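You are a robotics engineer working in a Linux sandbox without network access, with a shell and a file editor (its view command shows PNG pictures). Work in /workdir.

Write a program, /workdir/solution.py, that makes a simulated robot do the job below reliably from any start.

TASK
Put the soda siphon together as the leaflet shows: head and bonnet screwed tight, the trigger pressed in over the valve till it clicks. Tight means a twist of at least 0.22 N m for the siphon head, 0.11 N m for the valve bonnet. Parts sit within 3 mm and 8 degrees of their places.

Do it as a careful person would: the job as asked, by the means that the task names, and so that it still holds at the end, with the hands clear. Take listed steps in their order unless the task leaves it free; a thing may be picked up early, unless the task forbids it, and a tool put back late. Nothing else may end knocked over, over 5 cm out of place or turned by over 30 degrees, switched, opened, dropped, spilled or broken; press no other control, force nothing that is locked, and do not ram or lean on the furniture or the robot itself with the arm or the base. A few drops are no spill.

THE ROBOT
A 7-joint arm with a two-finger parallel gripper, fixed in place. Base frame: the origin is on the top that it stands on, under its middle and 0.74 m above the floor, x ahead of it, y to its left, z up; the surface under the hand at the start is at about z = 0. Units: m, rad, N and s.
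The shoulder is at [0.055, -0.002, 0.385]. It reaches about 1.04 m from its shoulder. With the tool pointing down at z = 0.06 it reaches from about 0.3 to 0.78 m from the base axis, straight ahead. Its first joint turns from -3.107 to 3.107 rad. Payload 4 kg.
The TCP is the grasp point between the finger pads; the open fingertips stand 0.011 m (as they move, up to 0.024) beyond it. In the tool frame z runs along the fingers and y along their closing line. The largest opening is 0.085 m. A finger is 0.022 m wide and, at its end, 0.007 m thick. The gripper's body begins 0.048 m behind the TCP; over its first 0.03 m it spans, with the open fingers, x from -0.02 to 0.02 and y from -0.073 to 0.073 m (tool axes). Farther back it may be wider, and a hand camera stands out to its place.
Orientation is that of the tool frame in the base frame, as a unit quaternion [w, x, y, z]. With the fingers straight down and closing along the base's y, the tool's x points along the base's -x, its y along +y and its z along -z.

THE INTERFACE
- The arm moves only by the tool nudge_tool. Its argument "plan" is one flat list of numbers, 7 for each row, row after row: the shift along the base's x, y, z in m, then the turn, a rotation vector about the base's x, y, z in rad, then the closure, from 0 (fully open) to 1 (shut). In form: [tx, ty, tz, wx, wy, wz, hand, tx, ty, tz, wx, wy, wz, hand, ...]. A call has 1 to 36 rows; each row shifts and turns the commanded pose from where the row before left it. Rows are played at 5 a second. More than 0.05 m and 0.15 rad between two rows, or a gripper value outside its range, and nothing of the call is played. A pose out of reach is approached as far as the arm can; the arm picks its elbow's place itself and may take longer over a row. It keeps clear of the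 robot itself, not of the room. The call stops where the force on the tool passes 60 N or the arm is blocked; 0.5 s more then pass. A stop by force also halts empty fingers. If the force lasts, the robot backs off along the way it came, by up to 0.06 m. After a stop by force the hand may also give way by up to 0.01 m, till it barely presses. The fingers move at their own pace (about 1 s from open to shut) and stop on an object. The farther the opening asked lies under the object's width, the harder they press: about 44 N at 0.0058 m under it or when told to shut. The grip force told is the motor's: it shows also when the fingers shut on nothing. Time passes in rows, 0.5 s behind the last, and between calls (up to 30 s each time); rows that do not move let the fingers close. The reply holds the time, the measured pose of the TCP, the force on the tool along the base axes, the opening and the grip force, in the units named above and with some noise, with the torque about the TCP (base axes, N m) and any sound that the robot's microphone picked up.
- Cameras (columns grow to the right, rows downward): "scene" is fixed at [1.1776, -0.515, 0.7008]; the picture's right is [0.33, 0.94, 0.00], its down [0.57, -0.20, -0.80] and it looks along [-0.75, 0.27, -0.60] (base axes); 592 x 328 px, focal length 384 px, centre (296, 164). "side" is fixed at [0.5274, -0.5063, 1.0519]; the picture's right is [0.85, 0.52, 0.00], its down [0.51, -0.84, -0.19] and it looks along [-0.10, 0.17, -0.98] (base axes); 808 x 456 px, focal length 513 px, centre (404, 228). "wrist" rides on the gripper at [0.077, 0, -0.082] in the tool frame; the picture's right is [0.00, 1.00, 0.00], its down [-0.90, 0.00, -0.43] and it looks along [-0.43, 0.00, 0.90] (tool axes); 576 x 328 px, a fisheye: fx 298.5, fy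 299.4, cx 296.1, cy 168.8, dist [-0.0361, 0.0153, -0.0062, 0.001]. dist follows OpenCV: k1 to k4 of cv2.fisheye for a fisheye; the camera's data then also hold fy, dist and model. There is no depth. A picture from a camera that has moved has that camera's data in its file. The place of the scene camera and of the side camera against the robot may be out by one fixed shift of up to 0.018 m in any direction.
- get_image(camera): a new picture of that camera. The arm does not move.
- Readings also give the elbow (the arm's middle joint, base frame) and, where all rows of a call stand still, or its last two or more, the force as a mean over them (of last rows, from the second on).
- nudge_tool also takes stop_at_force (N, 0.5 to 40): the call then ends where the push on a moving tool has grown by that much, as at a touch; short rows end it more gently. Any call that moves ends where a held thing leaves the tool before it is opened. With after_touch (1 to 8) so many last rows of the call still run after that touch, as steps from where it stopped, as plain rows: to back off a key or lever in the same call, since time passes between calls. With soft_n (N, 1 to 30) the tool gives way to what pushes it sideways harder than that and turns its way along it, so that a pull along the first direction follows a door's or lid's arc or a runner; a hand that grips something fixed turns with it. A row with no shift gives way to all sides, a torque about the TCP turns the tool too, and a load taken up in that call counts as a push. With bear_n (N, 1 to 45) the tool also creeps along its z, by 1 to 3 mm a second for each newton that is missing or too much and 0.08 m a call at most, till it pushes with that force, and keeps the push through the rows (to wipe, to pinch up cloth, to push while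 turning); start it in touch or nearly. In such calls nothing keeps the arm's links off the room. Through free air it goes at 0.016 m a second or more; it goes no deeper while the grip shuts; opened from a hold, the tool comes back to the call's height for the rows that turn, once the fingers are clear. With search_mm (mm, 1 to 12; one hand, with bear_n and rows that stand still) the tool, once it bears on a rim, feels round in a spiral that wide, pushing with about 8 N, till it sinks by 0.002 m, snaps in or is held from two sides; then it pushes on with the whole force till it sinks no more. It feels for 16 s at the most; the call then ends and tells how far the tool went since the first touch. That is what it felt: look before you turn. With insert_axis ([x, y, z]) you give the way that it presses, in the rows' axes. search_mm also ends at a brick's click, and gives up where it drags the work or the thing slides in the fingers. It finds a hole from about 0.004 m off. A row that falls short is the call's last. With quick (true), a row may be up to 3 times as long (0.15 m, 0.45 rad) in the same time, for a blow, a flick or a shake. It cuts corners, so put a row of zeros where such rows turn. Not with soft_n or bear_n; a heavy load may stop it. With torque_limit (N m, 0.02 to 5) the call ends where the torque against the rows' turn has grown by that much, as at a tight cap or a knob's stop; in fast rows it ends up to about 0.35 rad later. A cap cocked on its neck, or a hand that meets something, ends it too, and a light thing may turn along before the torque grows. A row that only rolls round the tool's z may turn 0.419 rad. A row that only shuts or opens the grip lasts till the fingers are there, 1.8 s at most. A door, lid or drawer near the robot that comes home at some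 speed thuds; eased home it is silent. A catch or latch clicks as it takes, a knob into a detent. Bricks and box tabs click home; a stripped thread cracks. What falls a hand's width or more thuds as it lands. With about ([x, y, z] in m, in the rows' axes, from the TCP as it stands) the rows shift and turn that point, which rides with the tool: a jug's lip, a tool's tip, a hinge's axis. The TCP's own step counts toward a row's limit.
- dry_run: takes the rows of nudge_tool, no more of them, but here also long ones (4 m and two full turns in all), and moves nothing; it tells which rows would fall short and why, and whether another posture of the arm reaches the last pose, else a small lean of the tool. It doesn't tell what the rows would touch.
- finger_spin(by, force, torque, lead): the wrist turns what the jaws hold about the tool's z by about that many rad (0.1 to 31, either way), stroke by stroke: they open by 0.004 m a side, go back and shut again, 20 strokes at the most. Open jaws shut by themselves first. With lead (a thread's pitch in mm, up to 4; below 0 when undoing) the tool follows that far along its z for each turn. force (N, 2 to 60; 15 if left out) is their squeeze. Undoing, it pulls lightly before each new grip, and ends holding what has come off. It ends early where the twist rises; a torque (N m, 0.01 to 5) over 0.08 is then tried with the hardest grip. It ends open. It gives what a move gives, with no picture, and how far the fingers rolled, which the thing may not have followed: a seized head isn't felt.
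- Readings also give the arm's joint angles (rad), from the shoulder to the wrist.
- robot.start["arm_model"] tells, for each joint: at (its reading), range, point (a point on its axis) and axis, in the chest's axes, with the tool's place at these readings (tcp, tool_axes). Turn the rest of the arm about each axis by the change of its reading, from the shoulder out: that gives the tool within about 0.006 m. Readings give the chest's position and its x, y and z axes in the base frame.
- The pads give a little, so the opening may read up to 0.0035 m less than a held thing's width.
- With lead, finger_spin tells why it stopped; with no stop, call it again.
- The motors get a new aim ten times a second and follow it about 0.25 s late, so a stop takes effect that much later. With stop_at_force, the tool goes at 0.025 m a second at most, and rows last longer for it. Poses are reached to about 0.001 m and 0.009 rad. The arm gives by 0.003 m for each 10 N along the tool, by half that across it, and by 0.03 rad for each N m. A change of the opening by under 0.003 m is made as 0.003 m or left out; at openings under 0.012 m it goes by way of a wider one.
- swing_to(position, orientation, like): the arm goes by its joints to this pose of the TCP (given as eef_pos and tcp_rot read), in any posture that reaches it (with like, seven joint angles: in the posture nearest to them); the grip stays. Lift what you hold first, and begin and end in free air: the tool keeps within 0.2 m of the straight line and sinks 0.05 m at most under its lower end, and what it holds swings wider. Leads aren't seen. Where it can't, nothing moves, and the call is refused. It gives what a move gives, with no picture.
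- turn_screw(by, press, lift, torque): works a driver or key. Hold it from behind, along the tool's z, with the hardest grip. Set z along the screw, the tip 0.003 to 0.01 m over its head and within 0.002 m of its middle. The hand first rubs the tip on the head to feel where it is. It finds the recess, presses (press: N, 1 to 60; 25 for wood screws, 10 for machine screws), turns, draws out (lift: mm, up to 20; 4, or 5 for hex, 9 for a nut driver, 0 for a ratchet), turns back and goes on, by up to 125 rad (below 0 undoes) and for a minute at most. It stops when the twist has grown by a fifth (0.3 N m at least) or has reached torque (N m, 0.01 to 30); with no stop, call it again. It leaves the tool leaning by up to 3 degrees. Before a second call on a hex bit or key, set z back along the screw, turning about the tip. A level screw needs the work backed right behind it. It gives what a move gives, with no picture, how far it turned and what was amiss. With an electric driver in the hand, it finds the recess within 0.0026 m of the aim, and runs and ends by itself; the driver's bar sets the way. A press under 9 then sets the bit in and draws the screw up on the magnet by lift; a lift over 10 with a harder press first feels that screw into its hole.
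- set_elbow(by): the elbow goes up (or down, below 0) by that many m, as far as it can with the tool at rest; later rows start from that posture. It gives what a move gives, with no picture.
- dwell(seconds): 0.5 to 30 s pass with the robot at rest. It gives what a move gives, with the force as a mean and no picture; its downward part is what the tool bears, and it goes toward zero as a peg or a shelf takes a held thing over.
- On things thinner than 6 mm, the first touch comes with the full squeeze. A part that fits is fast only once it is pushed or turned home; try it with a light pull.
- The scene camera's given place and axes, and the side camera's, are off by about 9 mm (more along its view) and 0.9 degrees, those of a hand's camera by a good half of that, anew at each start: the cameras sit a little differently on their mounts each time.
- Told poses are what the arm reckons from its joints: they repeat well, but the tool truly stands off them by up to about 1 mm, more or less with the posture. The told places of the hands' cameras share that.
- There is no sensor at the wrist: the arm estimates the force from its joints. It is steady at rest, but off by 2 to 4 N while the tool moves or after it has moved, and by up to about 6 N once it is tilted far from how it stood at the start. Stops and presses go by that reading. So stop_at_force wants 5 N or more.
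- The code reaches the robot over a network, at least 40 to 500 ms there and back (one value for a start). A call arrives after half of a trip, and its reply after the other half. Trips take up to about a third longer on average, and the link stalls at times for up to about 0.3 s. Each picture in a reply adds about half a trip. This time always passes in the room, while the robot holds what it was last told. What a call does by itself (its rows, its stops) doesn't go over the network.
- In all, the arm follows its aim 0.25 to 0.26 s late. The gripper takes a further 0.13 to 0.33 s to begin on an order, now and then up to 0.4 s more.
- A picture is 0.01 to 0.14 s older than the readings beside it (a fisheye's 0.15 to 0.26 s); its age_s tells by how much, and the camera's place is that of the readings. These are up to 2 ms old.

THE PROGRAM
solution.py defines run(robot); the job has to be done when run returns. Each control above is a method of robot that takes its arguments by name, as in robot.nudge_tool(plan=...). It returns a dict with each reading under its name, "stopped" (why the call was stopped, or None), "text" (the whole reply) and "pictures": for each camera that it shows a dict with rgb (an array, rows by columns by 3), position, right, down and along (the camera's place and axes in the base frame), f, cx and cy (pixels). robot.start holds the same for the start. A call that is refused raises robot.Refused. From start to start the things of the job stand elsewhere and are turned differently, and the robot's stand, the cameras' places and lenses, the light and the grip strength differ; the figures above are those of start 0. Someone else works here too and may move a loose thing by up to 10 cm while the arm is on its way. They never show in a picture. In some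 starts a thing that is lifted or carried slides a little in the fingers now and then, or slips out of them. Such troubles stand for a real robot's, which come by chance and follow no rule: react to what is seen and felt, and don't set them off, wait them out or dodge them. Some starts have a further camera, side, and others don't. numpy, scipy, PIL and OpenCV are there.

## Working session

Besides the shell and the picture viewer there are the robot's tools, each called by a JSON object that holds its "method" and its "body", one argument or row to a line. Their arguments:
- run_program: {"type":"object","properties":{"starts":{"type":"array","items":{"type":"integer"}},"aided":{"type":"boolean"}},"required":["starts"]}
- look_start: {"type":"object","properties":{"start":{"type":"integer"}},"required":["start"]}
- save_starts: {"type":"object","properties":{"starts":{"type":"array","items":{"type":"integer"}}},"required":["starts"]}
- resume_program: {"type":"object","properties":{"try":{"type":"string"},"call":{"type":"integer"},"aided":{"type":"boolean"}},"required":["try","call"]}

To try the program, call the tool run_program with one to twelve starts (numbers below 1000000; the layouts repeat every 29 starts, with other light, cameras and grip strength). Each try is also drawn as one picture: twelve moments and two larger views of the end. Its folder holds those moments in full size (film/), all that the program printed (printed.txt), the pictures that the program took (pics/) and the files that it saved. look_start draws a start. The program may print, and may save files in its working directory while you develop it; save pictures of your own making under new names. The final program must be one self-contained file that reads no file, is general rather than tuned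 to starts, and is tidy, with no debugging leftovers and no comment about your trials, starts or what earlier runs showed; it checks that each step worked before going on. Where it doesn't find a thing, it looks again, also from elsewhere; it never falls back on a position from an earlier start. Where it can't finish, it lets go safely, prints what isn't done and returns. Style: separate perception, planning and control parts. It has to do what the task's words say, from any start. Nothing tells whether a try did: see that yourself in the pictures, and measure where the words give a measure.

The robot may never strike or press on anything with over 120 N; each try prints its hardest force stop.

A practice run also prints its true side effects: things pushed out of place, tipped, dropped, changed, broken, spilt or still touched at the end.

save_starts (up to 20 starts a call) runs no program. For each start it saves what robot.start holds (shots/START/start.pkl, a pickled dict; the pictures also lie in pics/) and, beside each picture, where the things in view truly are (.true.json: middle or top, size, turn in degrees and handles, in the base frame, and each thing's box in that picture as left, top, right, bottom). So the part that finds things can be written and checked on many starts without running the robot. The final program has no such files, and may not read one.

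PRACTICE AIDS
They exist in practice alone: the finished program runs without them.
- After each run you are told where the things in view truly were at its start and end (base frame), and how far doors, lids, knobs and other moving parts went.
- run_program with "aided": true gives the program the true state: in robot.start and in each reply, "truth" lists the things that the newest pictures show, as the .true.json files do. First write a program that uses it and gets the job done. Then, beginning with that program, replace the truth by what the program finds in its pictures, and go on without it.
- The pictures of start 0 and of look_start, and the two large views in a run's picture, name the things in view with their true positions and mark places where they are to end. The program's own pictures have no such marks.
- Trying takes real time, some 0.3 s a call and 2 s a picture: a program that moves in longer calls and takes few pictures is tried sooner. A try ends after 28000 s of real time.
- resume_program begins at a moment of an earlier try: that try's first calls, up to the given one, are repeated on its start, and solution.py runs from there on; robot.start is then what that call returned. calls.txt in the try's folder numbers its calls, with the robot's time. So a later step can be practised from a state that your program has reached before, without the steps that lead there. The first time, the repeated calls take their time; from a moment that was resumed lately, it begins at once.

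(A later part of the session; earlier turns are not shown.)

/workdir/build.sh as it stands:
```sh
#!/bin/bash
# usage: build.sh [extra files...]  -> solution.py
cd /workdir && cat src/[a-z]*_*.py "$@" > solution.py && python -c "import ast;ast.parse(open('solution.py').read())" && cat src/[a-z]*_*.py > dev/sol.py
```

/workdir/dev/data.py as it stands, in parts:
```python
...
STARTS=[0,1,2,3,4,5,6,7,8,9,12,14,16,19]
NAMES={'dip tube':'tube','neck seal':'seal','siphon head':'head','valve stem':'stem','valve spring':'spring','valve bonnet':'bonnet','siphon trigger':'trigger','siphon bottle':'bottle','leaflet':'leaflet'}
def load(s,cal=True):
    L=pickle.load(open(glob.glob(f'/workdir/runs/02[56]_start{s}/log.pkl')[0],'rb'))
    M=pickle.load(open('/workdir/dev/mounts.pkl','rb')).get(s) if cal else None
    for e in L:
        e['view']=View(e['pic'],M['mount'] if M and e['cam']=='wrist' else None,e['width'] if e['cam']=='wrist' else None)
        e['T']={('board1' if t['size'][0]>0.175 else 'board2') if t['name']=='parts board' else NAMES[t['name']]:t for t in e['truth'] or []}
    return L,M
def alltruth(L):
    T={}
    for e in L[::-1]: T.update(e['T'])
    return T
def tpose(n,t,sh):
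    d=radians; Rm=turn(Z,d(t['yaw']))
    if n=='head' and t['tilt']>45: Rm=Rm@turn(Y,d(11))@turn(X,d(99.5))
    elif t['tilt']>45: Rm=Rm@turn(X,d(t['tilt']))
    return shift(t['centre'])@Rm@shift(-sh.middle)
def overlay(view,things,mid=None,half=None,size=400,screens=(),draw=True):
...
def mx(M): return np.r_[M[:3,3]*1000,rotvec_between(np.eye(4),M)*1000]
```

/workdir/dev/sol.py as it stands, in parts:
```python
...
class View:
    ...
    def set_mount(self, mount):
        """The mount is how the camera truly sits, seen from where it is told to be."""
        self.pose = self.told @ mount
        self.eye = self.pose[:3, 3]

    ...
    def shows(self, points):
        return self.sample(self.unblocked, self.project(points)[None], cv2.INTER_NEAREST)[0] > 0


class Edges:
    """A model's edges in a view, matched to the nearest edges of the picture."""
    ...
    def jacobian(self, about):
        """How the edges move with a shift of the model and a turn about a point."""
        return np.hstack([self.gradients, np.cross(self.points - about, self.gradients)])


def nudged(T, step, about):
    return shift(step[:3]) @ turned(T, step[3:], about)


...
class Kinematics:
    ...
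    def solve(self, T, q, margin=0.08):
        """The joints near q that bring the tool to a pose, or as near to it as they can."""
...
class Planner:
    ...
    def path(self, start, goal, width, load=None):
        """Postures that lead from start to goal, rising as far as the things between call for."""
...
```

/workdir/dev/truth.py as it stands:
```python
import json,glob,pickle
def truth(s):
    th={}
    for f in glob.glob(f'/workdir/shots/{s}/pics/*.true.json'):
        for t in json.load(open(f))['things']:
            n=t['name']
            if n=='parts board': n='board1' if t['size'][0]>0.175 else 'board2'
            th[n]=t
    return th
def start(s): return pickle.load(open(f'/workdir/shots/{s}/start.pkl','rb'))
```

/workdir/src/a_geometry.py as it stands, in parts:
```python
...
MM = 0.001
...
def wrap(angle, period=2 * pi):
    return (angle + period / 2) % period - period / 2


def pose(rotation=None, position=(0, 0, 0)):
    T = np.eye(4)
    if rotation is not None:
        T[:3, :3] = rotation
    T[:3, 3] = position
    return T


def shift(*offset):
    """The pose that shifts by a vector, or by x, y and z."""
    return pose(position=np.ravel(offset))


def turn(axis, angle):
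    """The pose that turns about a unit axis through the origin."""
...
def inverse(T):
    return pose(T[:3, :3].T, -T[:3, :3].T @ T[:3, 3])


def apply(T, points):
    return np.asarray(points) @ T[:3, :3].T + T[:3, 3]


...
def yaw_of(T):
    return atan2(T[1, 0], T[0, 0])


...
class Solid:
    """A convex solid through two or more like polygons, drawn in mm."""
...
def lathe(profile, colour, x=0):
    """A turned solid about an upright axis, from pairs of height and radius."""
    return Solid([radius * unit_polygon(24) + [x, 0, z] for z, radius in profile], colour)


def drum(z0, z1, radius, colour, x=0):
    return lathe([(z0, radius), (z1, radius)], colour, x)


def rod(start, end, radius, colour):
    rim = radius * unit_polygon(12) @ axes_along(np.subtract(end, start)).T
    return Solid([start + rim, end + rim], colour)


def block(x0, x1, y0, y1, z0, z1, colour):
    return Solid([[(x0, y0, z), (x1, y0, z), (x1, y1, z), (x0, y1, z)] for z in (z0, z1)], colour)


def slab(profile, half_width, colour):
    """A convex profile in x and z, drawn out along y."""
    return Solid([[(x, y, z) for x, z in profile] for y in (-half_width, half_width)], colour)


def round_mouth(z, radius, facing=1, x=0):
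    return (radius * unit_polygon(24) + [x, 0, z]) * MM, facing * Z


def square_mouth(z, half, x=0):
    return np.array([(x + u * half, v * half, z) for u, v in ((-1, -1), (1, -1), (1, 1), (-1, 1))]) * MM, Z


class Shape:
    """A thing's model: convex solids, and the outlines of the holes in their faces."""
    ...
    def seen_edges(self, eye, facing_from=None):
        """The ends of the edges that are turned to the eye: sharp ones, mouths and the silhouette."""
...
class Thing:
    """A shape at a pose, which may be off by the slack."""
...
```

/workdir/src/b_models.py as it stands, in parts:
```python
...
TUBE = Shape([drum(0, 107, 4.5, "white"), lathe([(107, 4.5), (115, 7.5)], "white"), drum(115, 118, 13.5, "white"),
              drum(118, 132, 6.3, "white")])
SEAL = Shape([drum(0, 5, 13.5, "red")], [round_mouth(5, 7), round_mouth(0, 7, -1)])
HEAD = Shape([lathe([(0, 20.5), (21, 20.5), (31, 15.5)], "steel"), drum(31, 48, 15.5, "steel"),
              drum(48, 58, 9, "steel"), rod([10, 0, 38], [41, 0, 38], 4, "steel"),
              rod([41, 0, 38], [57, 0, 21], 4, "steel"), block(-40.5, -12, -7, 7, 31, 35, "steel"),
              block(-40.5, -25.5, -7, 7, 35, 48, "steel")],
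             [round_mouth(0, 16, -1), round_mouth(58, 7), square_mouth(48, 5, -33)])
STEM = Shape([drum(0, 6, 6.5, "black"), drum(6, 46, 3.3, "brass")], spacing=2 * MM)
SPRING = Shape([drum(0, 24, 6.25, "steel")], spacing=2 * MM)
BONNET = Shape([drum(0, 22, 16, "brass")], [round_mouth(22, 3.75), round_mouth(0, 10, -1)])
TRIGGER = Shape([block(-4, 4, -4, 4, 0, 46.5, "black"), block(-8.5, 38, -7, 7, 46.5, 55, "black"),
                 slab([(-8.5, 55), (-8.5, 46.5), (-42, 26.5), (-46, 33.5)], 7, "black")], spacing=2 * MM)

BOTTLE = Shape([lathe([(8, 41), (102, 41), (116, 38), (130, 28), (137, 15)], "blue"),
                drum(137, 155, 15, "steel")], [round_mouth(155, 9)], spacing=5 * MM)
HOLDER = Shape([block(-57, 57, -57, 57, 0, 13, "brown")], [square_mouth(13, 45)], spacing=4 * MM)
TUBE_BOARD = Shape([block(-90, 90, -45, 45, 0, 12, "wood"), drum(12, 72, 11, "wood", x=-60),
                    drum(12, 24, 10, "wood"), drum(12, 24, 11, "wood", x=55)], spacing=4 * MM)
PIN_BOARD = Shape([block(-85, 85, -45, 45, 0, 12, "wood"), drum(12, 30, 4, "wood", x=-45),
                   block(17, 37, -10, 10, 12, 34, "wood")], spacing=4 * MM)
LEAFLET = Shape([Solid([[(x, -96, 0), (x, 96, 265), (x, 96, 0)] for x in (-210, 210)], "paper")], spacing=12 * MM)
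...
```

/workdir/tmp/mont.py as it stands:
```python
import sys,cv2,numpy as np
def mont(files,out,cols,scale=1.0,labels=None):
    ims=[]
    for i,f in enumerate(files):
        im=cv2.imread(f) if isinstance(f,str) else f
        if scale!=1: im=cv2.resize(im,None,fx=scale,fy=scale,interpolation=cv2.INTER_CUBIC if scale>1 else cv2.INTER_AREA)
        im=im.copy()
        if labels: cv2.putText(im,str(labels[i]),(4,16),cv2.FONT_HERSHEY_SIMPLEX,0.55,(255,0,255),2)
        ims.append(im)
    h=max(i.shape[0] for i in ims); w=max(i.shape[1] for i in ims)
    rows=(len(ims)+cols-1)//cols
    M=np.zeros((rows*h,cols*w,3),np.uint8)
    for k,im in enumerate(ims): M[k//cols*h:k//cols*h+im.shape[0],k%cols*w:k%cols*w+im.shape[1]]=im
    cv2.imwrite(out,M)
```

```bash
cd /workdir; cat > dev/tune.py <<'E'
from data import *
def tune(build,p0,obs,reaches,mounts=None,free=None,psig=2.0,quiet=False):
    """build(p)->dict name->Shape ; obs: list of dict(s,name,pose,spread,views,screens=[names|Things]); mounts: dict s->M refined if given"""
    keys=list(p0); p=dict(p0); free=free if free is not None else keys
    for reach in reaches:
        S=build(p); Sd=[build({**p,k:p[k]+0.05}) for k in free]; nf=len(free)
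        N=np.eye(nf)/psig**2; g=np.zeros(nf); back=[]; tot=[]
        for s in sorted({o['s'] for o in obs}):
            os_=[o for o in obs if o['s']==s]; n=6*(1+len(os_)); A=np.zeros((n+nf,n+nf)); b=np.zeros(n+nf)
            for k,o in enumerate(os_,1):
                th=Thing(S[o['name']],o['pose']); scr=[Thing(S[q['name']],q['pose']) for q in os_ if q is not o and q['name'] in o.get('screens',())]+o.get('fixed',[])
                ws=[]
                for v in o['views']:
                    if mounts: v.set_mount(mounts[s])
                    e=Edges(v,th,reach,scr,o.get('in_hand',False))
                    if not len(e.points): continue
                    J=np.zeros((len(e.points),n+nf))
                    if mounts: J[:,:6]=-e.jacobian(v.eye)@np.kron(np.eye(2),v.pose[:3,:3])
                    J[:,6*k:6*k+6]=e.jacobian(th.middle)
                    eye,edge,part=e.last
                    a0,b0=th.shape.seen_edges(eye)
                    for i,sd in enumerate(Sd):
                        a1,b1=sd[o['name']].seen_edges(eye,th.shape)
                        d=((a1-a0)[edge]*(1-part[:,None])+(b1-b0)[edge]*part[:,None])/0.05
                        J[:,n+i]=np.sum((d@th.pose[:3,:3].T)*e.gradients,1)
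                    A+=J.T@(J*e.weights[:,None]); b+=J.T@(e.weights*e.offsets); ws.append(e.weights)
                o['score']=np.concatenate(ws).mean() if ws else 0
            sp=np.concatenate([[.01]*3+[.02]*3]+[o['spread'] for o in os_]); H=np.linalg.inv(A[:n,:n]*np.outer(sp,sp)+np.eye(n))*np.outer(sp,sp)
            N+=A[n:,n:]-A[n:,:n]@H@A[:n,n:]; g+=b[n:]-A[n:,:n]@H@b[:n]; back.append((s,os_,H,A[:n,n:],b[:n]))
        d=np.linalg.solve(N,g) if nf else np.zeros(0)
        for k,x in zip(free,d): p[k]+=x
        for s,os_,H,C,b in back:
            st=H@(b-C@d)
            if mounts: mounts[s]=mounts[s]@nudged(np.eye(4),st[:6],np.zeros(3))
            for k,o in enumerate(os_,1): o['pose']=nudged(o['pose'],st[6*k:6*k+6],apply(o['pose'],S[o['name']].middle))
        if not quiet: print(reach,{n:round(float(np.mean([o['score'] for o in obs if o['name']==n])),3) for n in sorted({o['name'] for o in obs})},' '.join(f'{k}={p[k]:.2f}' for k in free),flush=True)
    return p
E
cat > tmp/t1.py <<'E'
import sys; sys.path.insert(0,'dev')
from tune import *
def build(p):
    return dict(bottle=Shape([lathe([(8,p['r']),(p['z1'],p['r']),(p['z2'],p['r2']),(p['z3'],p['r3']),(p['z4'],p['rn']+0.5)],'blue'),drum(p['z4'],p['top'],p['rn'],'steel')],[round_mouth(p['top'],p['ri'])]),
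       holder=Shape([block(-p['ho'],p['ho'],-p['ho'],p['ho'],0,p['hz'],'brown')],[square_mouth(p['hz'],p['hi'])]))
p=dict(r=41,z1=102,z2=116,r2=38,z3=130,r3=28,z4=137,rn=15,top=155,ri=9,ho=57,hz=13,hi=45)
obs=[];mounts={}
for s in STARTS:
    L,M=load(s); V=[e['view'] for e in L if e['cam']=='wrist' and e['tag']!='finger']; mounts[s]=M['mount']
    if s==0: mounts[s]=nudged(np.eye(4),np.array([-4,-4.5,5,-6.5,-5.2,3.7])*MM,np.zeros(3))
    b=alltruth(L)['bottle']; B=shift(*b['centre'][:2],0)@turn(Z,radians(b['yaw']))
    obs+=[dict(s=s,name='bottle',pose=B,B=B,spread=[.01,.01,0,0,0,0],views=V,screens=['holder']),dict(s=s,name='holder',pose=B,B=B,spread=[.01,.01,0,0,0,.1],views=V,screens=['bottle'])]
p=tune(build,p,obs,[6,4,3,2],mounts,[])
p=tune(build,p,obs,[3,2,2,1.5,1.5,1,1,1],mounts,[k for k in p if k!='top'])
out={}
for b,h in zip(obs[::2],obs[1::2]):
    s=b['s']; print(s,mx(mounts[s]),(b['pose']-b['B'])[:2,3]*1000,(h['pose']-h['B'])[:2,3]*1000,round(np.degrees(wrap(yaw_of(h['pose'])-yaw_of(h['B']))),2),round(b['score'],2),round(h['score'],2))
    out[s]=dict(mount=mounts[s],bottle=b['pose'],holder=h['pose'])
pickle.dump(out,open('dev/mounts.pkl','wb'))
E
time python tmp/t1.py
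```

```text
6 {'bottle': 0.873, 'holder': 0.845} 
4 {'bottle': 0.858, 'holder': 0.821} 
3 {'bottle': 0.832, 'holder': 0.792} 
2 {'bottle': 0.772, 'holder': 0.73} 
3 {'bottle': 0.831, 'holder': 0.794} r=41.91 z1=100.92 z2=117.98 r2=37.33 z3=129.38 r3=27.86 z4=136.93 rn=14.96 ri=8.35 ho=58.09 hz=13.38 hi=45.52
2 {'bottle': 0.838, 'holder': 0.811} r=42.17 z1=100.58 z2=118.93 r2=36.86 z3=129.33 r3=27.54 z4=136.66 rn=14.98 ri=8.23 ho=58.45 hz=13.67 hi=45.93
2 {'bottle': 0.846, 'holder': 0.832} r=42.24 z1=100.51 z2=119.22 r2=36.71 z3=129.70 r3=27.06 z4=136.53 rn=14.98 ri=8.16 ho=58.53 hz=13.86 hi=46.17
1.5 {'bottle': 0.819, 'holder': 0.818} r=42.27 z1=100.47 z2=119.30 r2=36.68 z3=129.79 r3=26.96 z4=136.47 rn=14.99 ri=8.11 ho=58.52 hz=13.91 hi=46.22
1.5 {'bottle': 0.819, 'holder': 0.819} r=42.27 z1=100.48 z2=119.33 r2=36.67 z3=129.84 r3=26.93 z4=136.46 rn=14.99 ri=8.06 ho=58.52 hz=13.93 hi=46.23
1 {'bottle': 0.757, 'holder': 0.779} r=42.30 z1=100.39 z2=119.33 r2=36.67 z3=129.82 r3=26.94 z4=136.42 rn=14.99 ri=8.02 ho=58.51 hz=13.92 hi=46.24
1 {'bottle': 0.757, 'holder': 0.779} r=42.30 z1=100.34 z2=119.32 r2=36.67 z3=129.83 r3=26.93 z4=136.41 rn=14.99 ri=7.98 ho=58.51 hz=13.92 hi=46.24
1 {'bottle': 0.757, 'holder': 0.779} r=42.30 z1=100.32 z2=119.33 r2=36.67 z3=129.80 r3=26.96 z4=136.41 rn=14.98 ri=7.94 ho=58.51 hz=13.93 hi=46.24
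0 [-4.67 -4.5   5.15 -6.26 -3.07  3.49] [-0.45 -0.09] [-0.41  0.08] 0.05 0.7 0.72
1 [ 3.82  1.42 -5.54  4.23  1.63  5.23] [-0.78 -0.91] [-0.94 -1.04] 0.02 0.77 0.8
2 [-2.86 -0.34  7.15  3.08 -7.59  6.19] [-0.57  0.55] [-0.67  0.55] 0.11 0.77 0.76
3 [-3.11  0.86  1.59 -3.41  1.33 -6.59] [0.67 0.15] [0.73 0.04] -0.02 0.8 0.82
4 [ 1.91 -0.37  3.2  -2.76 -0.27  8.51] [-0.01 -0.01] [-0.03 -0.07] -0.07 0.74 0.76
5 [-0.63  1.12  0.08  1.75  7.3  -9.01] [-0.46 -0.  ] [-0.32  0.07] -0.09 0.78 0.8
6 [-1.64  5.58 -9.18 -6.27  7.92  1.34] [-0.37  0.04] [-0.35 -0.02] 0.01 0.75 0.78
7 [ 7.62  4.33 -8.81 -9.67 -0.64 -0.74] [0.09 0.23] [0.1  0.15] 0.04 0.75 0.78
8 [-4.18  3.8  -2.59  2.57  1.31  2.82] [ 0.01 -0.33] [-0.01 -0.33] -0.07 0.78 0.8
9 [ -3.5    1.85   2.97 -17.22   5.67   0.81] [ 0.14 -0.41] [ 0.08 -0.43] -0.03 0.7 0.72
12 [ 0.94  1.33  3.49 -3.46  9.07 -0.62] [ 0.3  -0.17] [ 0.38 -0.24] -0.01 0.78 0.8
14 [ 5.24 -0.07 -8.69 -5.73 12.44 -4.59] [-0.56 -0.01] [-0.58  0.06] 0.05 0.74 0.78
16 [ 1.01  8.07 -2.24  7.16 -0.49 -4.11] [-0.61 -0.25] [-0.78 -0.25] -0.01 0.78 0.82
19 [-4.21  0.83 -5.83 -0.37  3.29 -7.48] [-0.41 -0.11] [-0.59  0.03] 0.02 0.75 0.78
real	0m18.252s
user	0m16.567s
sys	0m1.490s
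```

```bash
cd /workdir; python - <<'E'
s=open('src/b_models.py').read()
a=s.index('BOTTLE = '); b=s.index('TUBE_BOARD')
s=s[:a]+'''BOTTLE = Shape([lathe([(8, 42.3), (100.3, 42.3), (119.3, 36.7), (129.8, 27), (136.4, 15.5)], "blue"),
                drum(136.4, 155, 15, "steel")], [round_mouth(155, 8)], spacing=5 * MM)
HOLDER = Shape([block(-58.5, 58.5, -58.5, 58.5, 0, 14, "brown")], [square_mouth(14, 46.2)], spacing=4 * MM)
'''+s[b:]
open('src/b_models.py','w').write(s)
E
./build.sh; cat > tmp/o2.py <<'E'
import sys; sys.path.insert(0,'dev')
from data import *
def best(L,th,n,dmin=0):
    c=[]
    for i,e in enumerate(L):
        if e['cam']!='wrist' or e['tag']=='finger': continue
        v=e['view']; sh=v.shows(apply(th.pose,th.shape.points)).mean(); d=np.linalg.norm(v.eye-th.middle)
        c.append((sh**3/d,i))
    return [i for _,i in sorted(c)[::-1][:n]]
if __name__=='__main__':
  ims=[]
  for s in (0,8):
    L,M=load(s); T=alltruth(L)
    for n,sh in (('board1',TUBE_BOARD),('board2',PIN_BOARD),('leaflet',LEAFLET)):
        if n not in T: continue
        t=T[n]; print(s,n,t); th=Thing(sh,tpose(n,t,sh))
        for i in best(L,th,2): ims.append(overlay(L[i]['view'],[th],size=440))
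  mont(ims,'tmp/m1.png',4)
E
python tmp/o2.py
```

```text
0 board1 {'name': 'parts board', 'centre': [0.203, -0.323, 0.036], 'size': [0.18, 0.09, 0.072], 'yaw': -19.0, 'tilt': 0, 'foot_top_z': [0.0, 0.072]}
0 board2 {'name': 'parts board', 'centre': [0.69, -0.2, 0.017], 'size': [0.17, 0.09, 0.034], 'yaw': 0.0, 'tilt': 0, 'foot_top_z': [0.0, 0.034]}
0 leaflet {'name': 'leaflet', 'centre': [0.472, 0.047, 0.133], 'size': [0.42, 0.193, 0.265], 'yaw': -2.0, 'tilt': 0, 'foot_top_z': [0.0, 0.265]}
8 board1 {'name': 'parts board', 'centre': [0.265, -0.323, 0.036], 'size': [0.18, 0.09, 0.072], 'yaw': -18.0, 'tilt': 0, 'foot_top_z': [0.0, 0.072]}
8 board2 {'name': 'parts board', 'centre': [0.74, -0.2, 0.017], 'size': [0.17, 0.09, 0.034], 'yaw': 0.0, 'tilt': 0, 'foot_top_z': [0.0, 0.034]}
8 leaflet {'name': 'leaflet', 'centre': [0.4, 0.05, 0.133], 'size': [0.42, 0.193, 0.265], 'yaw': -1.0, 'tilt': 0, 'foot_top_z': [0.0, 0.265]}
```

View /workdir/tmp/m1.png

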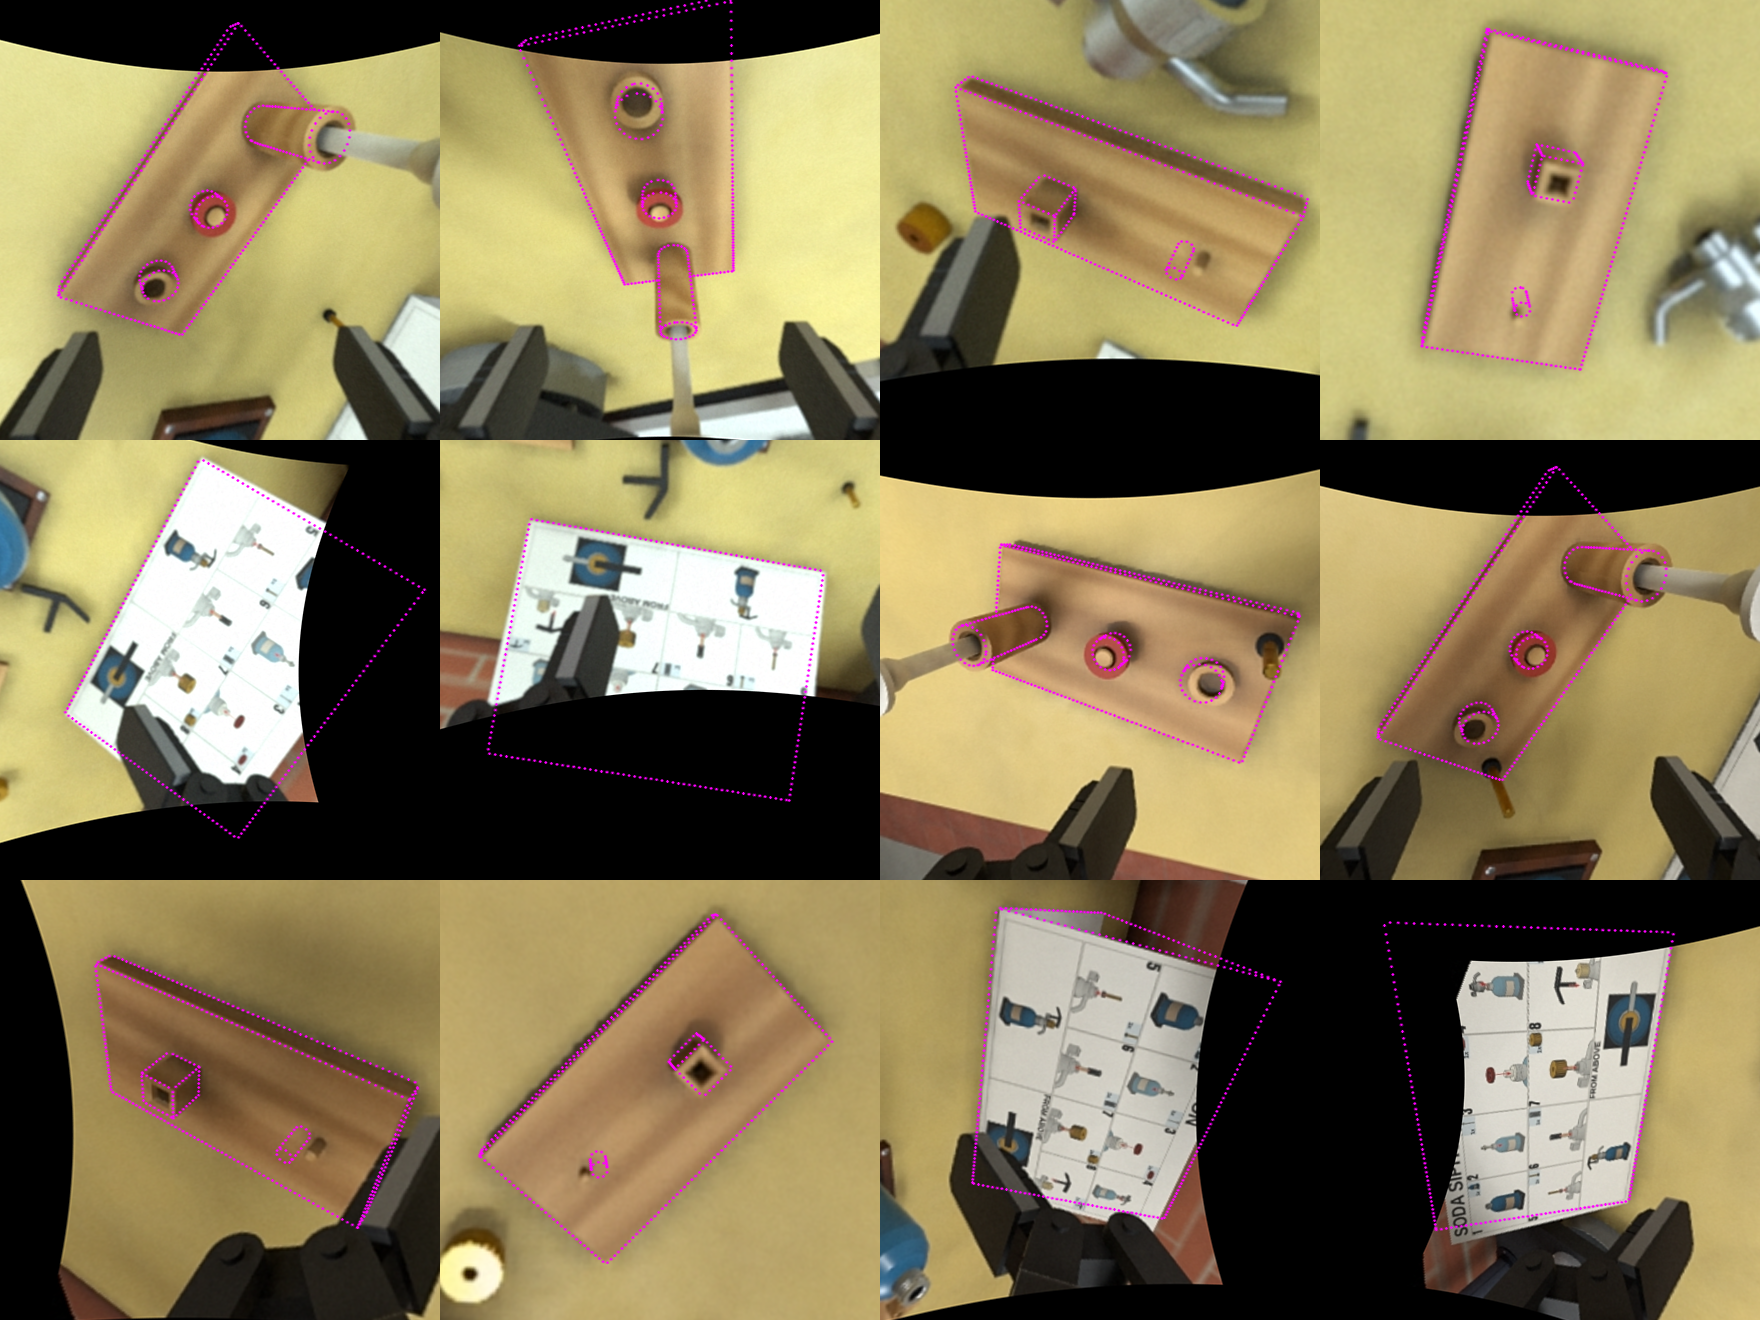

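```bash
cd /workdir; cat > tmp/t2.py <<'E'
import sys; sys.path[:0]=['dev','tmp']
from tune import *
from o2 import best
def build(p):
    g=lambda *k:[p[x] for x in k]
    return dict(board1=Shape([block(-p['ax'],p['ax'],-p['ay'],p['ay'],0,p['az'],'wood'),drum(12,p['tz'],p['tr'],'wood',x=p['tx']),drum(12,24,p['pr'],'wood'),drum(24,p['gz'],p['gr'],'wood'),drum(12,p['sz'],p['sr'],'wood',x=p['sx'])],[round_mouth(p['tz'],p['ti'],x=p['tx']),round_mouth(p['sz'],p['si'],x=p['sx'])]),
      board2=Shape([block(-p['bx'],p['bx'],-p['by'],p['by'],0,p['bz'],'wood'),drum(12,p['nz'],p['nr'],'wood',x=p['nx']),block(p['qx']-p['qh'],p['qx']+p['qh'],-p['qh'],p['qh'],12,p['qz'],'wood')],[square_mouth(p['qz'],p['qi'],p['qx'])]),
      leaflet=Shape([Solid([[(x,-p['ly'],0),(x,p['lt'],p['lz']),(x,p['lb'],0)] for x in (-p['lx'],p['lx'])],'paper')]))
p=dict(ax=90,ay=45,az=12,tz=72,tr=12,tx=-60,ti=7,pr=10,gz=32,gr=5.5,sz=22,sr=11,sx=60,si=7,bx=85,by=45,bz=12,nz=24,nr=3.5,nx=-55,qx=25,qh=9.5,qz=34,qi=5,ly=96,lt=96,lz=265,lb=96,lx=210)
obs=[]
for s in STARTS:
    L,M=load(s); T=alltruth(L); V=[e['view'] for e in L if e['cam']=='wrist' and e['tag']!='finger']
    fixed=[Thing(BOTTLE,M['bottle'])]
    for n,sh in (('board1',TUBE_BOARD),('board2',PIN_BOARD),('leaflet',LEAFLET)):
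        if n not in T: print(s,'no',n); continue
        P=tpose(n,T[n],sh); P[2,3]=0; f=list(fixed)
        if n=='board1': f+=[Thing(TUBE,P@shift(-.06,0,.012)),Thing(SEAL,P@shift(0,0,.024))]
        obs.append(dict(s=s,name=n,pose=P,P=P,spread=[.003,.003,0,0,0,.03],views=V,fixed=f))
p=tune(build,p,obs,[4,3,3,2,2,1.5,1,1],None)
for n in ('board1','board2','leaflet'):
    print(n,np.array([o['score'] for o in obs if o['name']==n])); print(np.array([(inverse(o['P'])@o['pose'])[:2,3]*1000 for o in obs if o['name']==n]).T)
M=pickle.load(open('dev/mounts.pkl','rb'))
for o in obs: M[o['s']][o['name']]=o['pose']
pickle.dump(M,open('dev/mounts.pkl','wb'))
E
time python tmp/t2.py
cat > tmp/o3.py <<'E'
import sys; sys.path[:0]=['dev','tmp']
from data import *
SH=dict(tube=TUBE,seal=SEAL,head=HEAD,stem=STEM,spring=SPRING,bonnet=BONNET,trigger=TRIGGER)
ims=[]
for s in map(int,sys.argv[1].split(',')):
    L,M=load(s)
    for e in L:
        n=NAMES.get(e['tag'])
        if n in SH and n in e['T'] and (len(sys.argv)<3 or n in sys.argv[2]):
            th=Thing(SH[n],tpose(n,e['T'][n],SH[n])); ims.append(overlay(e['view'],[th],size=290,half=1.2*SH[n].radius,draw=len(sys.argv)<4))
mont(ims,'tmp/m1.png',6)
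E
python tmp/o3.py 0,5
```

```text
4 {'board1': 0.696, 'board2': 0.685, 'leaflet': 0.762} ax=89.74 ay=44.59 az=11.42 tz=71.96 tr=13.10 tx=-59.52 ti=7.35 pr=9.32 gz=30.94 gr=5.37 sz=20.07 sr=10.93 sx=60.24 si=6.96 bx=84.59 by=44.70 bz=10.98 nz=22.14 nr=2.52 nx=-55.11 qx=24.94 qh=9.15 qz=33.32 qi=4.98 ly=92.59 lt=81.79 lz=266.40 lb=96.14 lx=210.71
3 {'board1': 0.699, 'board2': 0.69, 'leaflet': 0.778} ax=89.68 ay=44.51 az=11.32 tz=71.97 tr=13.67 tx=-59.64 ti=7.65 pr=9.12 gz=30.84 gr=5.37 sz=18.88 sr=11.37 sx=60.15 si=7.07 bx=84.55 by=44.60 bz=10.90 nz=21.79 nr=2.49 nx=-55.12 qx=24.95 qh=9.17 qz=33.18 qi=4.93 ly=91.34 lt=73.84 lz=267.15 lb=96.68 lx=210.95
3 {'board1': 0.71, 'board2': 0.692, 'leaflet': 0.8} ax=89.67 ay=44.49 az=11.30 tz=71.98 tr=13.79 tx=-59.75 ti=7.85 pr=9.09 gz=30.84 gr=5.37 sz=18.68 sr=11.54 sx=60.07 si=7.10 bx=84.54 by=44.57 bz=10.89 nz=21.54 nr=2.46 nx=-55.14 qx=24.95 qh=9.17 qz=33.13 qi=4.88 ly=90.12 lt=64.68 lz=266.41 lb=97.53 lx=211.04
2 {'board1': 0.687, 'board2': 0.669, 'leaflet': 0.761} ax=89.68 ay=44.52 az=11.30 tz=72.00 tr=13.83 tx=-59.79 ti=7.90 pr=9.15 gz=30.85 gr=5.36 sz=19.07 sr=11.76 sx=60.06 si=7.09 bx=84.55 by=44.57 bz=10.92 nz=21.76 nr=2.53 nx=-55.09 qx=24.96 qh=9.25 qz=33.28 qi=4.84 ly=89.40 lt=59.02 lz=266.53 lb=98.19 lx=210.89
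2 {'board1': 0.689, 'board2': 0.669, 'leaflet': 0.787} ax=89.67 ay=44.53 az=11.30 tz=72.00 tr=13.84 tx=-59.80 ti=7.91 pr=9.17 gz=30.86 gr=5.37 sz=19.25 sr=11.85 sx=60.05 si=7.08 bx=84.55 by=44.58 bz=10.93 nz=21.98 nr=2.57 nx=-55.07 qx=24.96 qh=9.28 qz=33.34 qi=4.83 ly=88.90 lt=55.82 lz=267.61 lb=97.77 lx=210.81
1.5 {'board1': 0.667, 'board2': 0.645, 'leaflet': 0.746} ax=89.69 ay=44.55 az=11.29 tz=72.01 tr=13.84 tx=-59.80 ti=7.91 pr=9.20 gz=30.86 gr=5.37 sz=19.36 sr=11.90 sx=60.05 si=7.08 bx=84.56 by=44.58 bz=10.93 nz=22.30 nr=2.64 nx=-55.02 qx=24.96 qh=9.32 qz=33.46 qi=4.84 ly=88.74 lt=54.94 lz=268.09 lb=97.48 lx=210.80
1 {'board1': 0.62, 'board2': 0.598, 'leaflet': 0.648} ax=89.70 ay=44.57 az=11.27 tz=72.03 tr=13.84 tx=-59.79 ti=7.92 pr=9.23 gz=30.86 gr=5.35 sz=19.40 sr=11.94 sx=60.06 si=7.07 bx=84.58 by=44.58 bz=10.91 nz=22.60 nr=2.69 nx=-54.99 qx=24.96 qh=9.36 qz=33.60 qi=4.90 ly=88.72 lt=54.69 lz=268.26 lb=97.40 lx=210.79
1 {'board1': 0.619, 'board2': 0.599, 'leaflet': 0.651} ax=89.71 ay=44.57 az=11.27 tz=72.04 tr=13.84 tx=-59.78 ti=7.94 pr=9.24 gz=30.85 gr=5.35 sz=19.41 sr=11.96 sx=60.06 si=7.07 bx=84.59 by=44.58 bz=10.91 nz=22.72 nr=2.71 nx=-54.99 qx=24.96 qh=9.38 qz=33.68 qi=4.98 ly=88.69 lt=54.53 lz=268.36 lb=97.26 lx=210.79
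board1 [0.58 0.66 0.63 0.66 0.6  0.6  0.6  0.62 0.67 0.55 0.61 0.62 0.66 0.62]
[[-0.15 -1.52 -1.06 -1.    0.4  -0.12 -0.3  -0.1  -0.3   0.33 -1.   -0.34 -0.52 -0.36]
 [ 0.07 -0.1  -0.21 -0.09  0.05  0.92  0.17 -0.02 -0.19  0.3   0.47  0.53 -0.87  0.79]]
board2 [0.53 0.6  0.61 0.67 0.57 0.62 0.62 0.57 0.63 0.53 0.63 0.56 0.64 0.6 ]
[[-0.37 -0.26 -0.65 -0.59 -0.04 -0.24  0.57  0.3   0.05  0.09 -0.23 -1.15 -0.15 -0.99]
 [-0.29 -1.28 -0.7  -0.13 -0.36 -0.42  0.38 -0.03 -0.71 -0.8  -0.14 -0.37 -1.5   0.76]]
leaflet [0.52 0.7  0.66 0.64 0.67 0.65 0.63 0.66 0.66 0.66 0.62 0.71 0.69 0.63]
[[-0.42  0.12  0.05 -1.03  0.97  0.48  0.45  0.14  0.06  0.17 -1.55 -0.52 -0.33 -0.15]
 [-5.81 -6.5  -5.74 -4.34 -5.03 -4.37 -5.75 -4.46 -5.11 -6.1  -4.54 -4.78 -6.96 -4.53]]
real	0m29.323s
user	0m55.229s
sys	0m1.376s
```

View /workdir/tmp/m1.png

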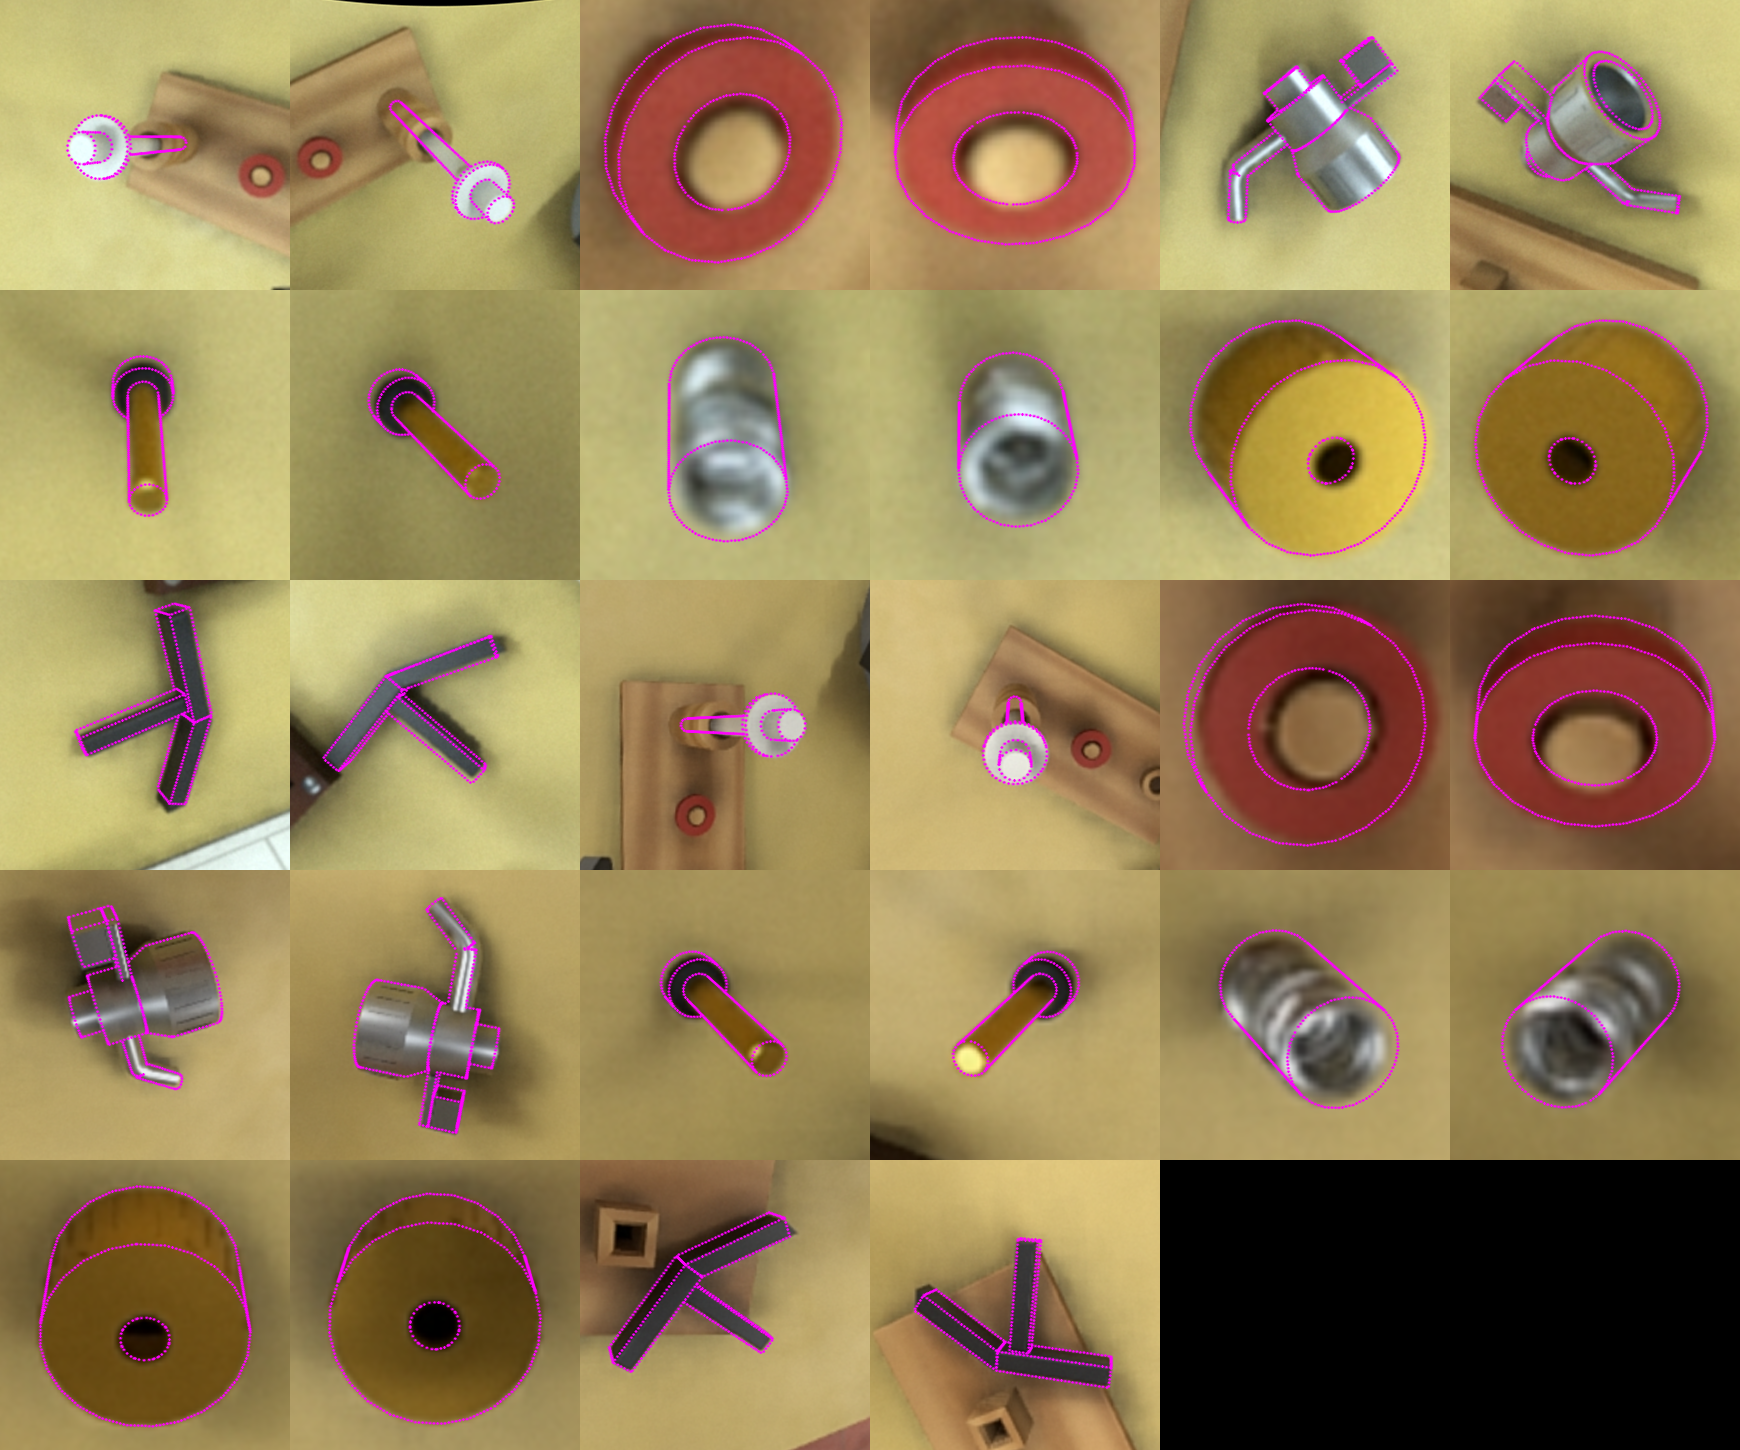

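```bash
cd /workdir; cat > tmp/t3.py <<'E'
import sys; sys.path[:0]=['dev','tmp']
from tune import *
SH=dict(tube=TUBE,seal=SEAL,head=HEAD,stem=STEM,spring=SPRING,bonnet=BONNET,trigger=TRIGGER)
B1=Shape([block(-89.7,89.7,-44.6,44.6,0,12,'wood'),drum(12,72,13.8,'wood',x=-60),drum(12,24,9.2,'wood'),drum(24,31,5.4,'wood'),drum(12,19.5,12,'wood',x=60)])
def slant(p):
    a=radians(p['ha']); u=np.array([-cos(a),-sin(a)]); n=np.array([-sin(a),cos(a)]); o=np.array([p['hx'],p['hz']])
    return [o+n*p['ht'],o-n*p['ht'],o-n*p['ht']+u*p['hl'],o+n*p['ht']+u*p['hl']]
B=dict(
 tube=(lambda p:Shape([drum(0,p['z1'],p['r1'],'white'),lathe([(p['z1'],p['r1']),(p['z2'],p['r2']),(p['z3'],p['r2'])],'white'),drum(p['z3'],118,p['rf'],'white'),drum(118,p['top'],p['rs'],'white')]),dict(z1=100,r1=4.5,z2=108,r2=7.3,z3=115,rf=13.5,top=132,rs=6.3)),
 seal=(lambda p:Shape([drum(0,p['h'],p['r'],'red')],[round_mouth(p['h'],p['i'])]),dict(h=5,r=13.5,i=7)),
 head=(lambda p:Shape([lathe([(0,p['r']),(p['z1'],p['r']),(p['z2'],p['rb'])],'steel'),drum(p['z2'],p['z3'],p['rb'],'steel'),drum(p['z3'],p['top'],p['rt'],'steel'),rod([10,0,p['sz']],[p['sx'],0,p['sz']],p['sr'],'steel'),rod([p['sx'],0,p['sz']],[p['ex'],0,p['ez']],p['sr'],'steel'),
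      block(p['ax'],-12,-p['ay'],p['ay'],p['a0'],p['a1'],'steel'),block(p['qx']-p['qh'],p['qx']+p['qh'],-p['qy'],p['qy'],p['a1'],p['qz'],'steel')],[round_mouth(0,p['ri'],-1),round_mouth(p['top'],p['ti']),square_mouth(p['qz'],p['qi'],p['qx'])]),
      dict(r=20.5,z1=21,z2=31,rb=15.5,z3=48,top=58,rt=9,sz=38,sx=41,sr=4,ex=57,ez=21,ax=-40.5,ay=7,a0=31,a1=35,qx=-33,qh=7.5,qy=7.5,qz=48,ri=15.5,ti=7,qi=5)),
 stem=(lambda p:Shape([drum(0,p['z'],p['r'],'black'),drum(p['z'],p['top'],p['rr'],'brass')]),dict(z=6,r=6.5,top=46,rr=3.3)),
 spring=(lambda p:Shape([drum(0,p['h'],p['r'],'steel')]),dict(h=24,r=6.25)),
 bonnet=(lambda p:Shape([drum(0,p['h'],p['r'],'brass')],[round_mouth(p['h'],p['i'])]),dict(h=22,r=16,i=3.75)),
 trigger=(lambda p:Shape([block(-p['px'],p['px'],-p['py'],p['py'],0,p['z0'],'black'),block(p['x0'],p['x1'],-p['w'],p['w'],p['z0'],p['z1'],'black'),slab(slant(p),p['w2'],'black')]),dict(px=4,py=4,z0=46.5,z1=55,x0=-8,x1=38,w=7,w2=7,hx=-7,hz=51,ht=4,hl=44,ha=30)))
D={s:load(s) for s in STARTS}; res={}
for n in sys.argv[1].split(','):
    obs=[]
    for s in STARTS:
        L,M=D[s]; E=[e for e in L if NAMES.get(e['tag'])==n and n in e['T']]
        if not E: continue
        t=E[-1]['T'][n]; V=[e['view'] for e in L if e['cam']=='wrist' and e['tag']!='finger' and n in e['T'] and e['T'][n]['centre']==t['centre'] and np.linalg.norm(e['view'].eye-t['centre'])<0.3]
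        P=tpose(n,t,SH[n]); lying=t['tilt']>45
        obs.append(dict(s=s,name=n,pose=P,P=P,spread=[.002,.002,.0003 if lying else 0]+[.02 if lying else 0]*2+[.03],views=V,fixed=[Thing(B1,M['board1']),Thing(BOTTLE,M['bottle'])]))
    b,p=B[n]; p=tune(lambda p:{n:b(p)},p,obs,[2,2,1.5,1.5,1,1,1,1],None,quiet=True,psig=1.0)
    print(n,' '.join(f'{k}={v:.2f}' for k,v in p.items())); print(np.array([o['score'] for o in obs])); print(np.array([mx(inverse(o['P'])@o['pose']) for o in obs]).mean(0),np.array([mx(inverse(o['P'])@o['pose']) for o in obs]).std(0))
    if n in('head','trigger'): print(np.array([np.r_[o['pose'][2,:3],o['pose'][2,3]*1000] for o in obs]).round(3).tolist())
E
time python tmp/t3.py tube,seal,head,stem,spring,bonnet,trigger
```

```text
tube z1=100.97 r1=5.03 z2=106.10 r2=7.44 z3=115.11 rf=13.58 top=131.18 rs=6.36
[0.56 0.74 0.69 0.68 0.64 0.61 0.59 0.62 0.66 0.58 0.51 0.64 0.65 0.61]
[-0.17 -0.07  0.    0.    0.    6.03] [ 0.41  0.5   0.    0.    0.   23.12]
seal h=4.32 r=13.54 i=6.67
[0.66 0.75 0.73 0.74 0.7  0.68 0.72 0.7  0.75 0.65 0.72 0.7  0.73 0.71]
[-0.38  0.08  0.    0.    0.    5.07] [ 0.48  0.43  0.    0.    0.   17.53]
head r=20.99 z1=20.17 z2=30.86 rb=15.71 z3=47.40 top=57.87 rt=10.10 sz=37.32 sx=44.83 sr=3.38 ex=58.77 ez=20.13 ax=-39.06 ay=7.04 a0=30.98 a1=35.08 qx=-31.74 qh=7.40 qy=7.37 qz=47.87 ri=16.17 ti=6.87 qi=6.03
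[0.41 0.57 0.55 0.58 0.48 0.57 0.57 0.52 0.6  0.48 0.52 0.51 0.57 0.52]
[ -1.2    0.84   0.46   3.19  -9.61 -45.11] [ 0.64  0.27  0.37  7.3   7.44 10.55]
[[-0.243, 0.958, -0.154, 23.286], [-0.247, 0.954, -0.17, 24.037], [-0.231, 0.958, -0.17, 23.631], [-0.223, 0.963, -0.153, 23.359], [-0.225, 0.961, -0.159, 23.406], [-0.235, 0.957, -0.17, 23.22], [-0.239, 0.956, -0.171, 23.794], [-0.262, 0.949, -0.174, 23.993], [-0.242, 0.957, -0.159, 23.397], [-0.236, 0.96, -0.15, 23.239], [-0.226, 0.96, -0.168, 23.945], [-0.233, 0.959, -0.163, 23.448], [-0.237, 0.957, -0.165, 23.332], [-0.222, 0.962, -0.156, 23.188]]
stem z=6.61 r=6.15 top=45.11 rr=3.16
[0.68 0.77 0.74 0.81 0.73 0.76 0.73 0.78 0.73 0.69 0.8  0.74 0.77 0.75]
[-0.04 -0.05  0.02 -0.23 -1.33 -5.18] [ 0.54  0.47  0.06  0.83  4.79 27.98]
spring h=23.23 r=5.76
[0.59 0.66 0.6  0.65 0.61 0.65 0.61 0.59 0.71 0.58 0.65 0.63 0.64 0.62]
[  0.17   0.21   0.     0.     0.   -10.05] [ 0.48  0.41  0.    0.    0.   34.84]
bonnet h=21.66 r=16.10 i=3.67
[0.57 0.79 0.71 0.79 0.7  0.71 0.72 0.67 0.76 0.67 0.69 0.75 0.76 0.74]
[-0.07 -0.04  0.    0.    0.   -3.51] [ 0.66  0.43  0.    0.    0.   36.87]
trigger px=3.78 py=3.43 z0=46.07 z1=54.35 x0=-8.79 x1=38.42 w=6.24 w2=6.56 hx=-6.87 hz=51.42 ht=3.88 hl=44.87 ha=31.41
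[0.6  0.75 0.72 0.76 0.73 0.67 0.72 0.72 0.74 0.68 0.73 0.67 0.66 0.74]
[ -1.02   0.05   0.2    0.47   4.81 -17.43] [ 0.79  0.66  0.42  9.55 13.53 58.17]
[[-0.006, 1.0, -0.001, 6.401], [-0.023, 0.939, 0.343, 3.357], [-0.012, 1.0, 0.002, 7.164], [-0.003, 1.0, -0.001, 6.356], [-0.006, 1.0, -0.003, 7.797], [0.003, 1.0, 0.012, 18.474], [0.006, 1.0, -0.011, 7.744], [0.016, 1.0, -0.001, 7.827], [0.001, 1.0, 0.003, 6.864], [0.008, 1.0, 0.006, 7.324], [-0.003, 1.0, -0.013, 7.814], [-0.009, 0.997, 0.074, 16.055], [-0.228, 0.939, 0.256, 3.977], [0.006, 1.0, -0.009, 6.979]]
real	0m10.116s
user	0m9.471s
sys	0m0.840s
```

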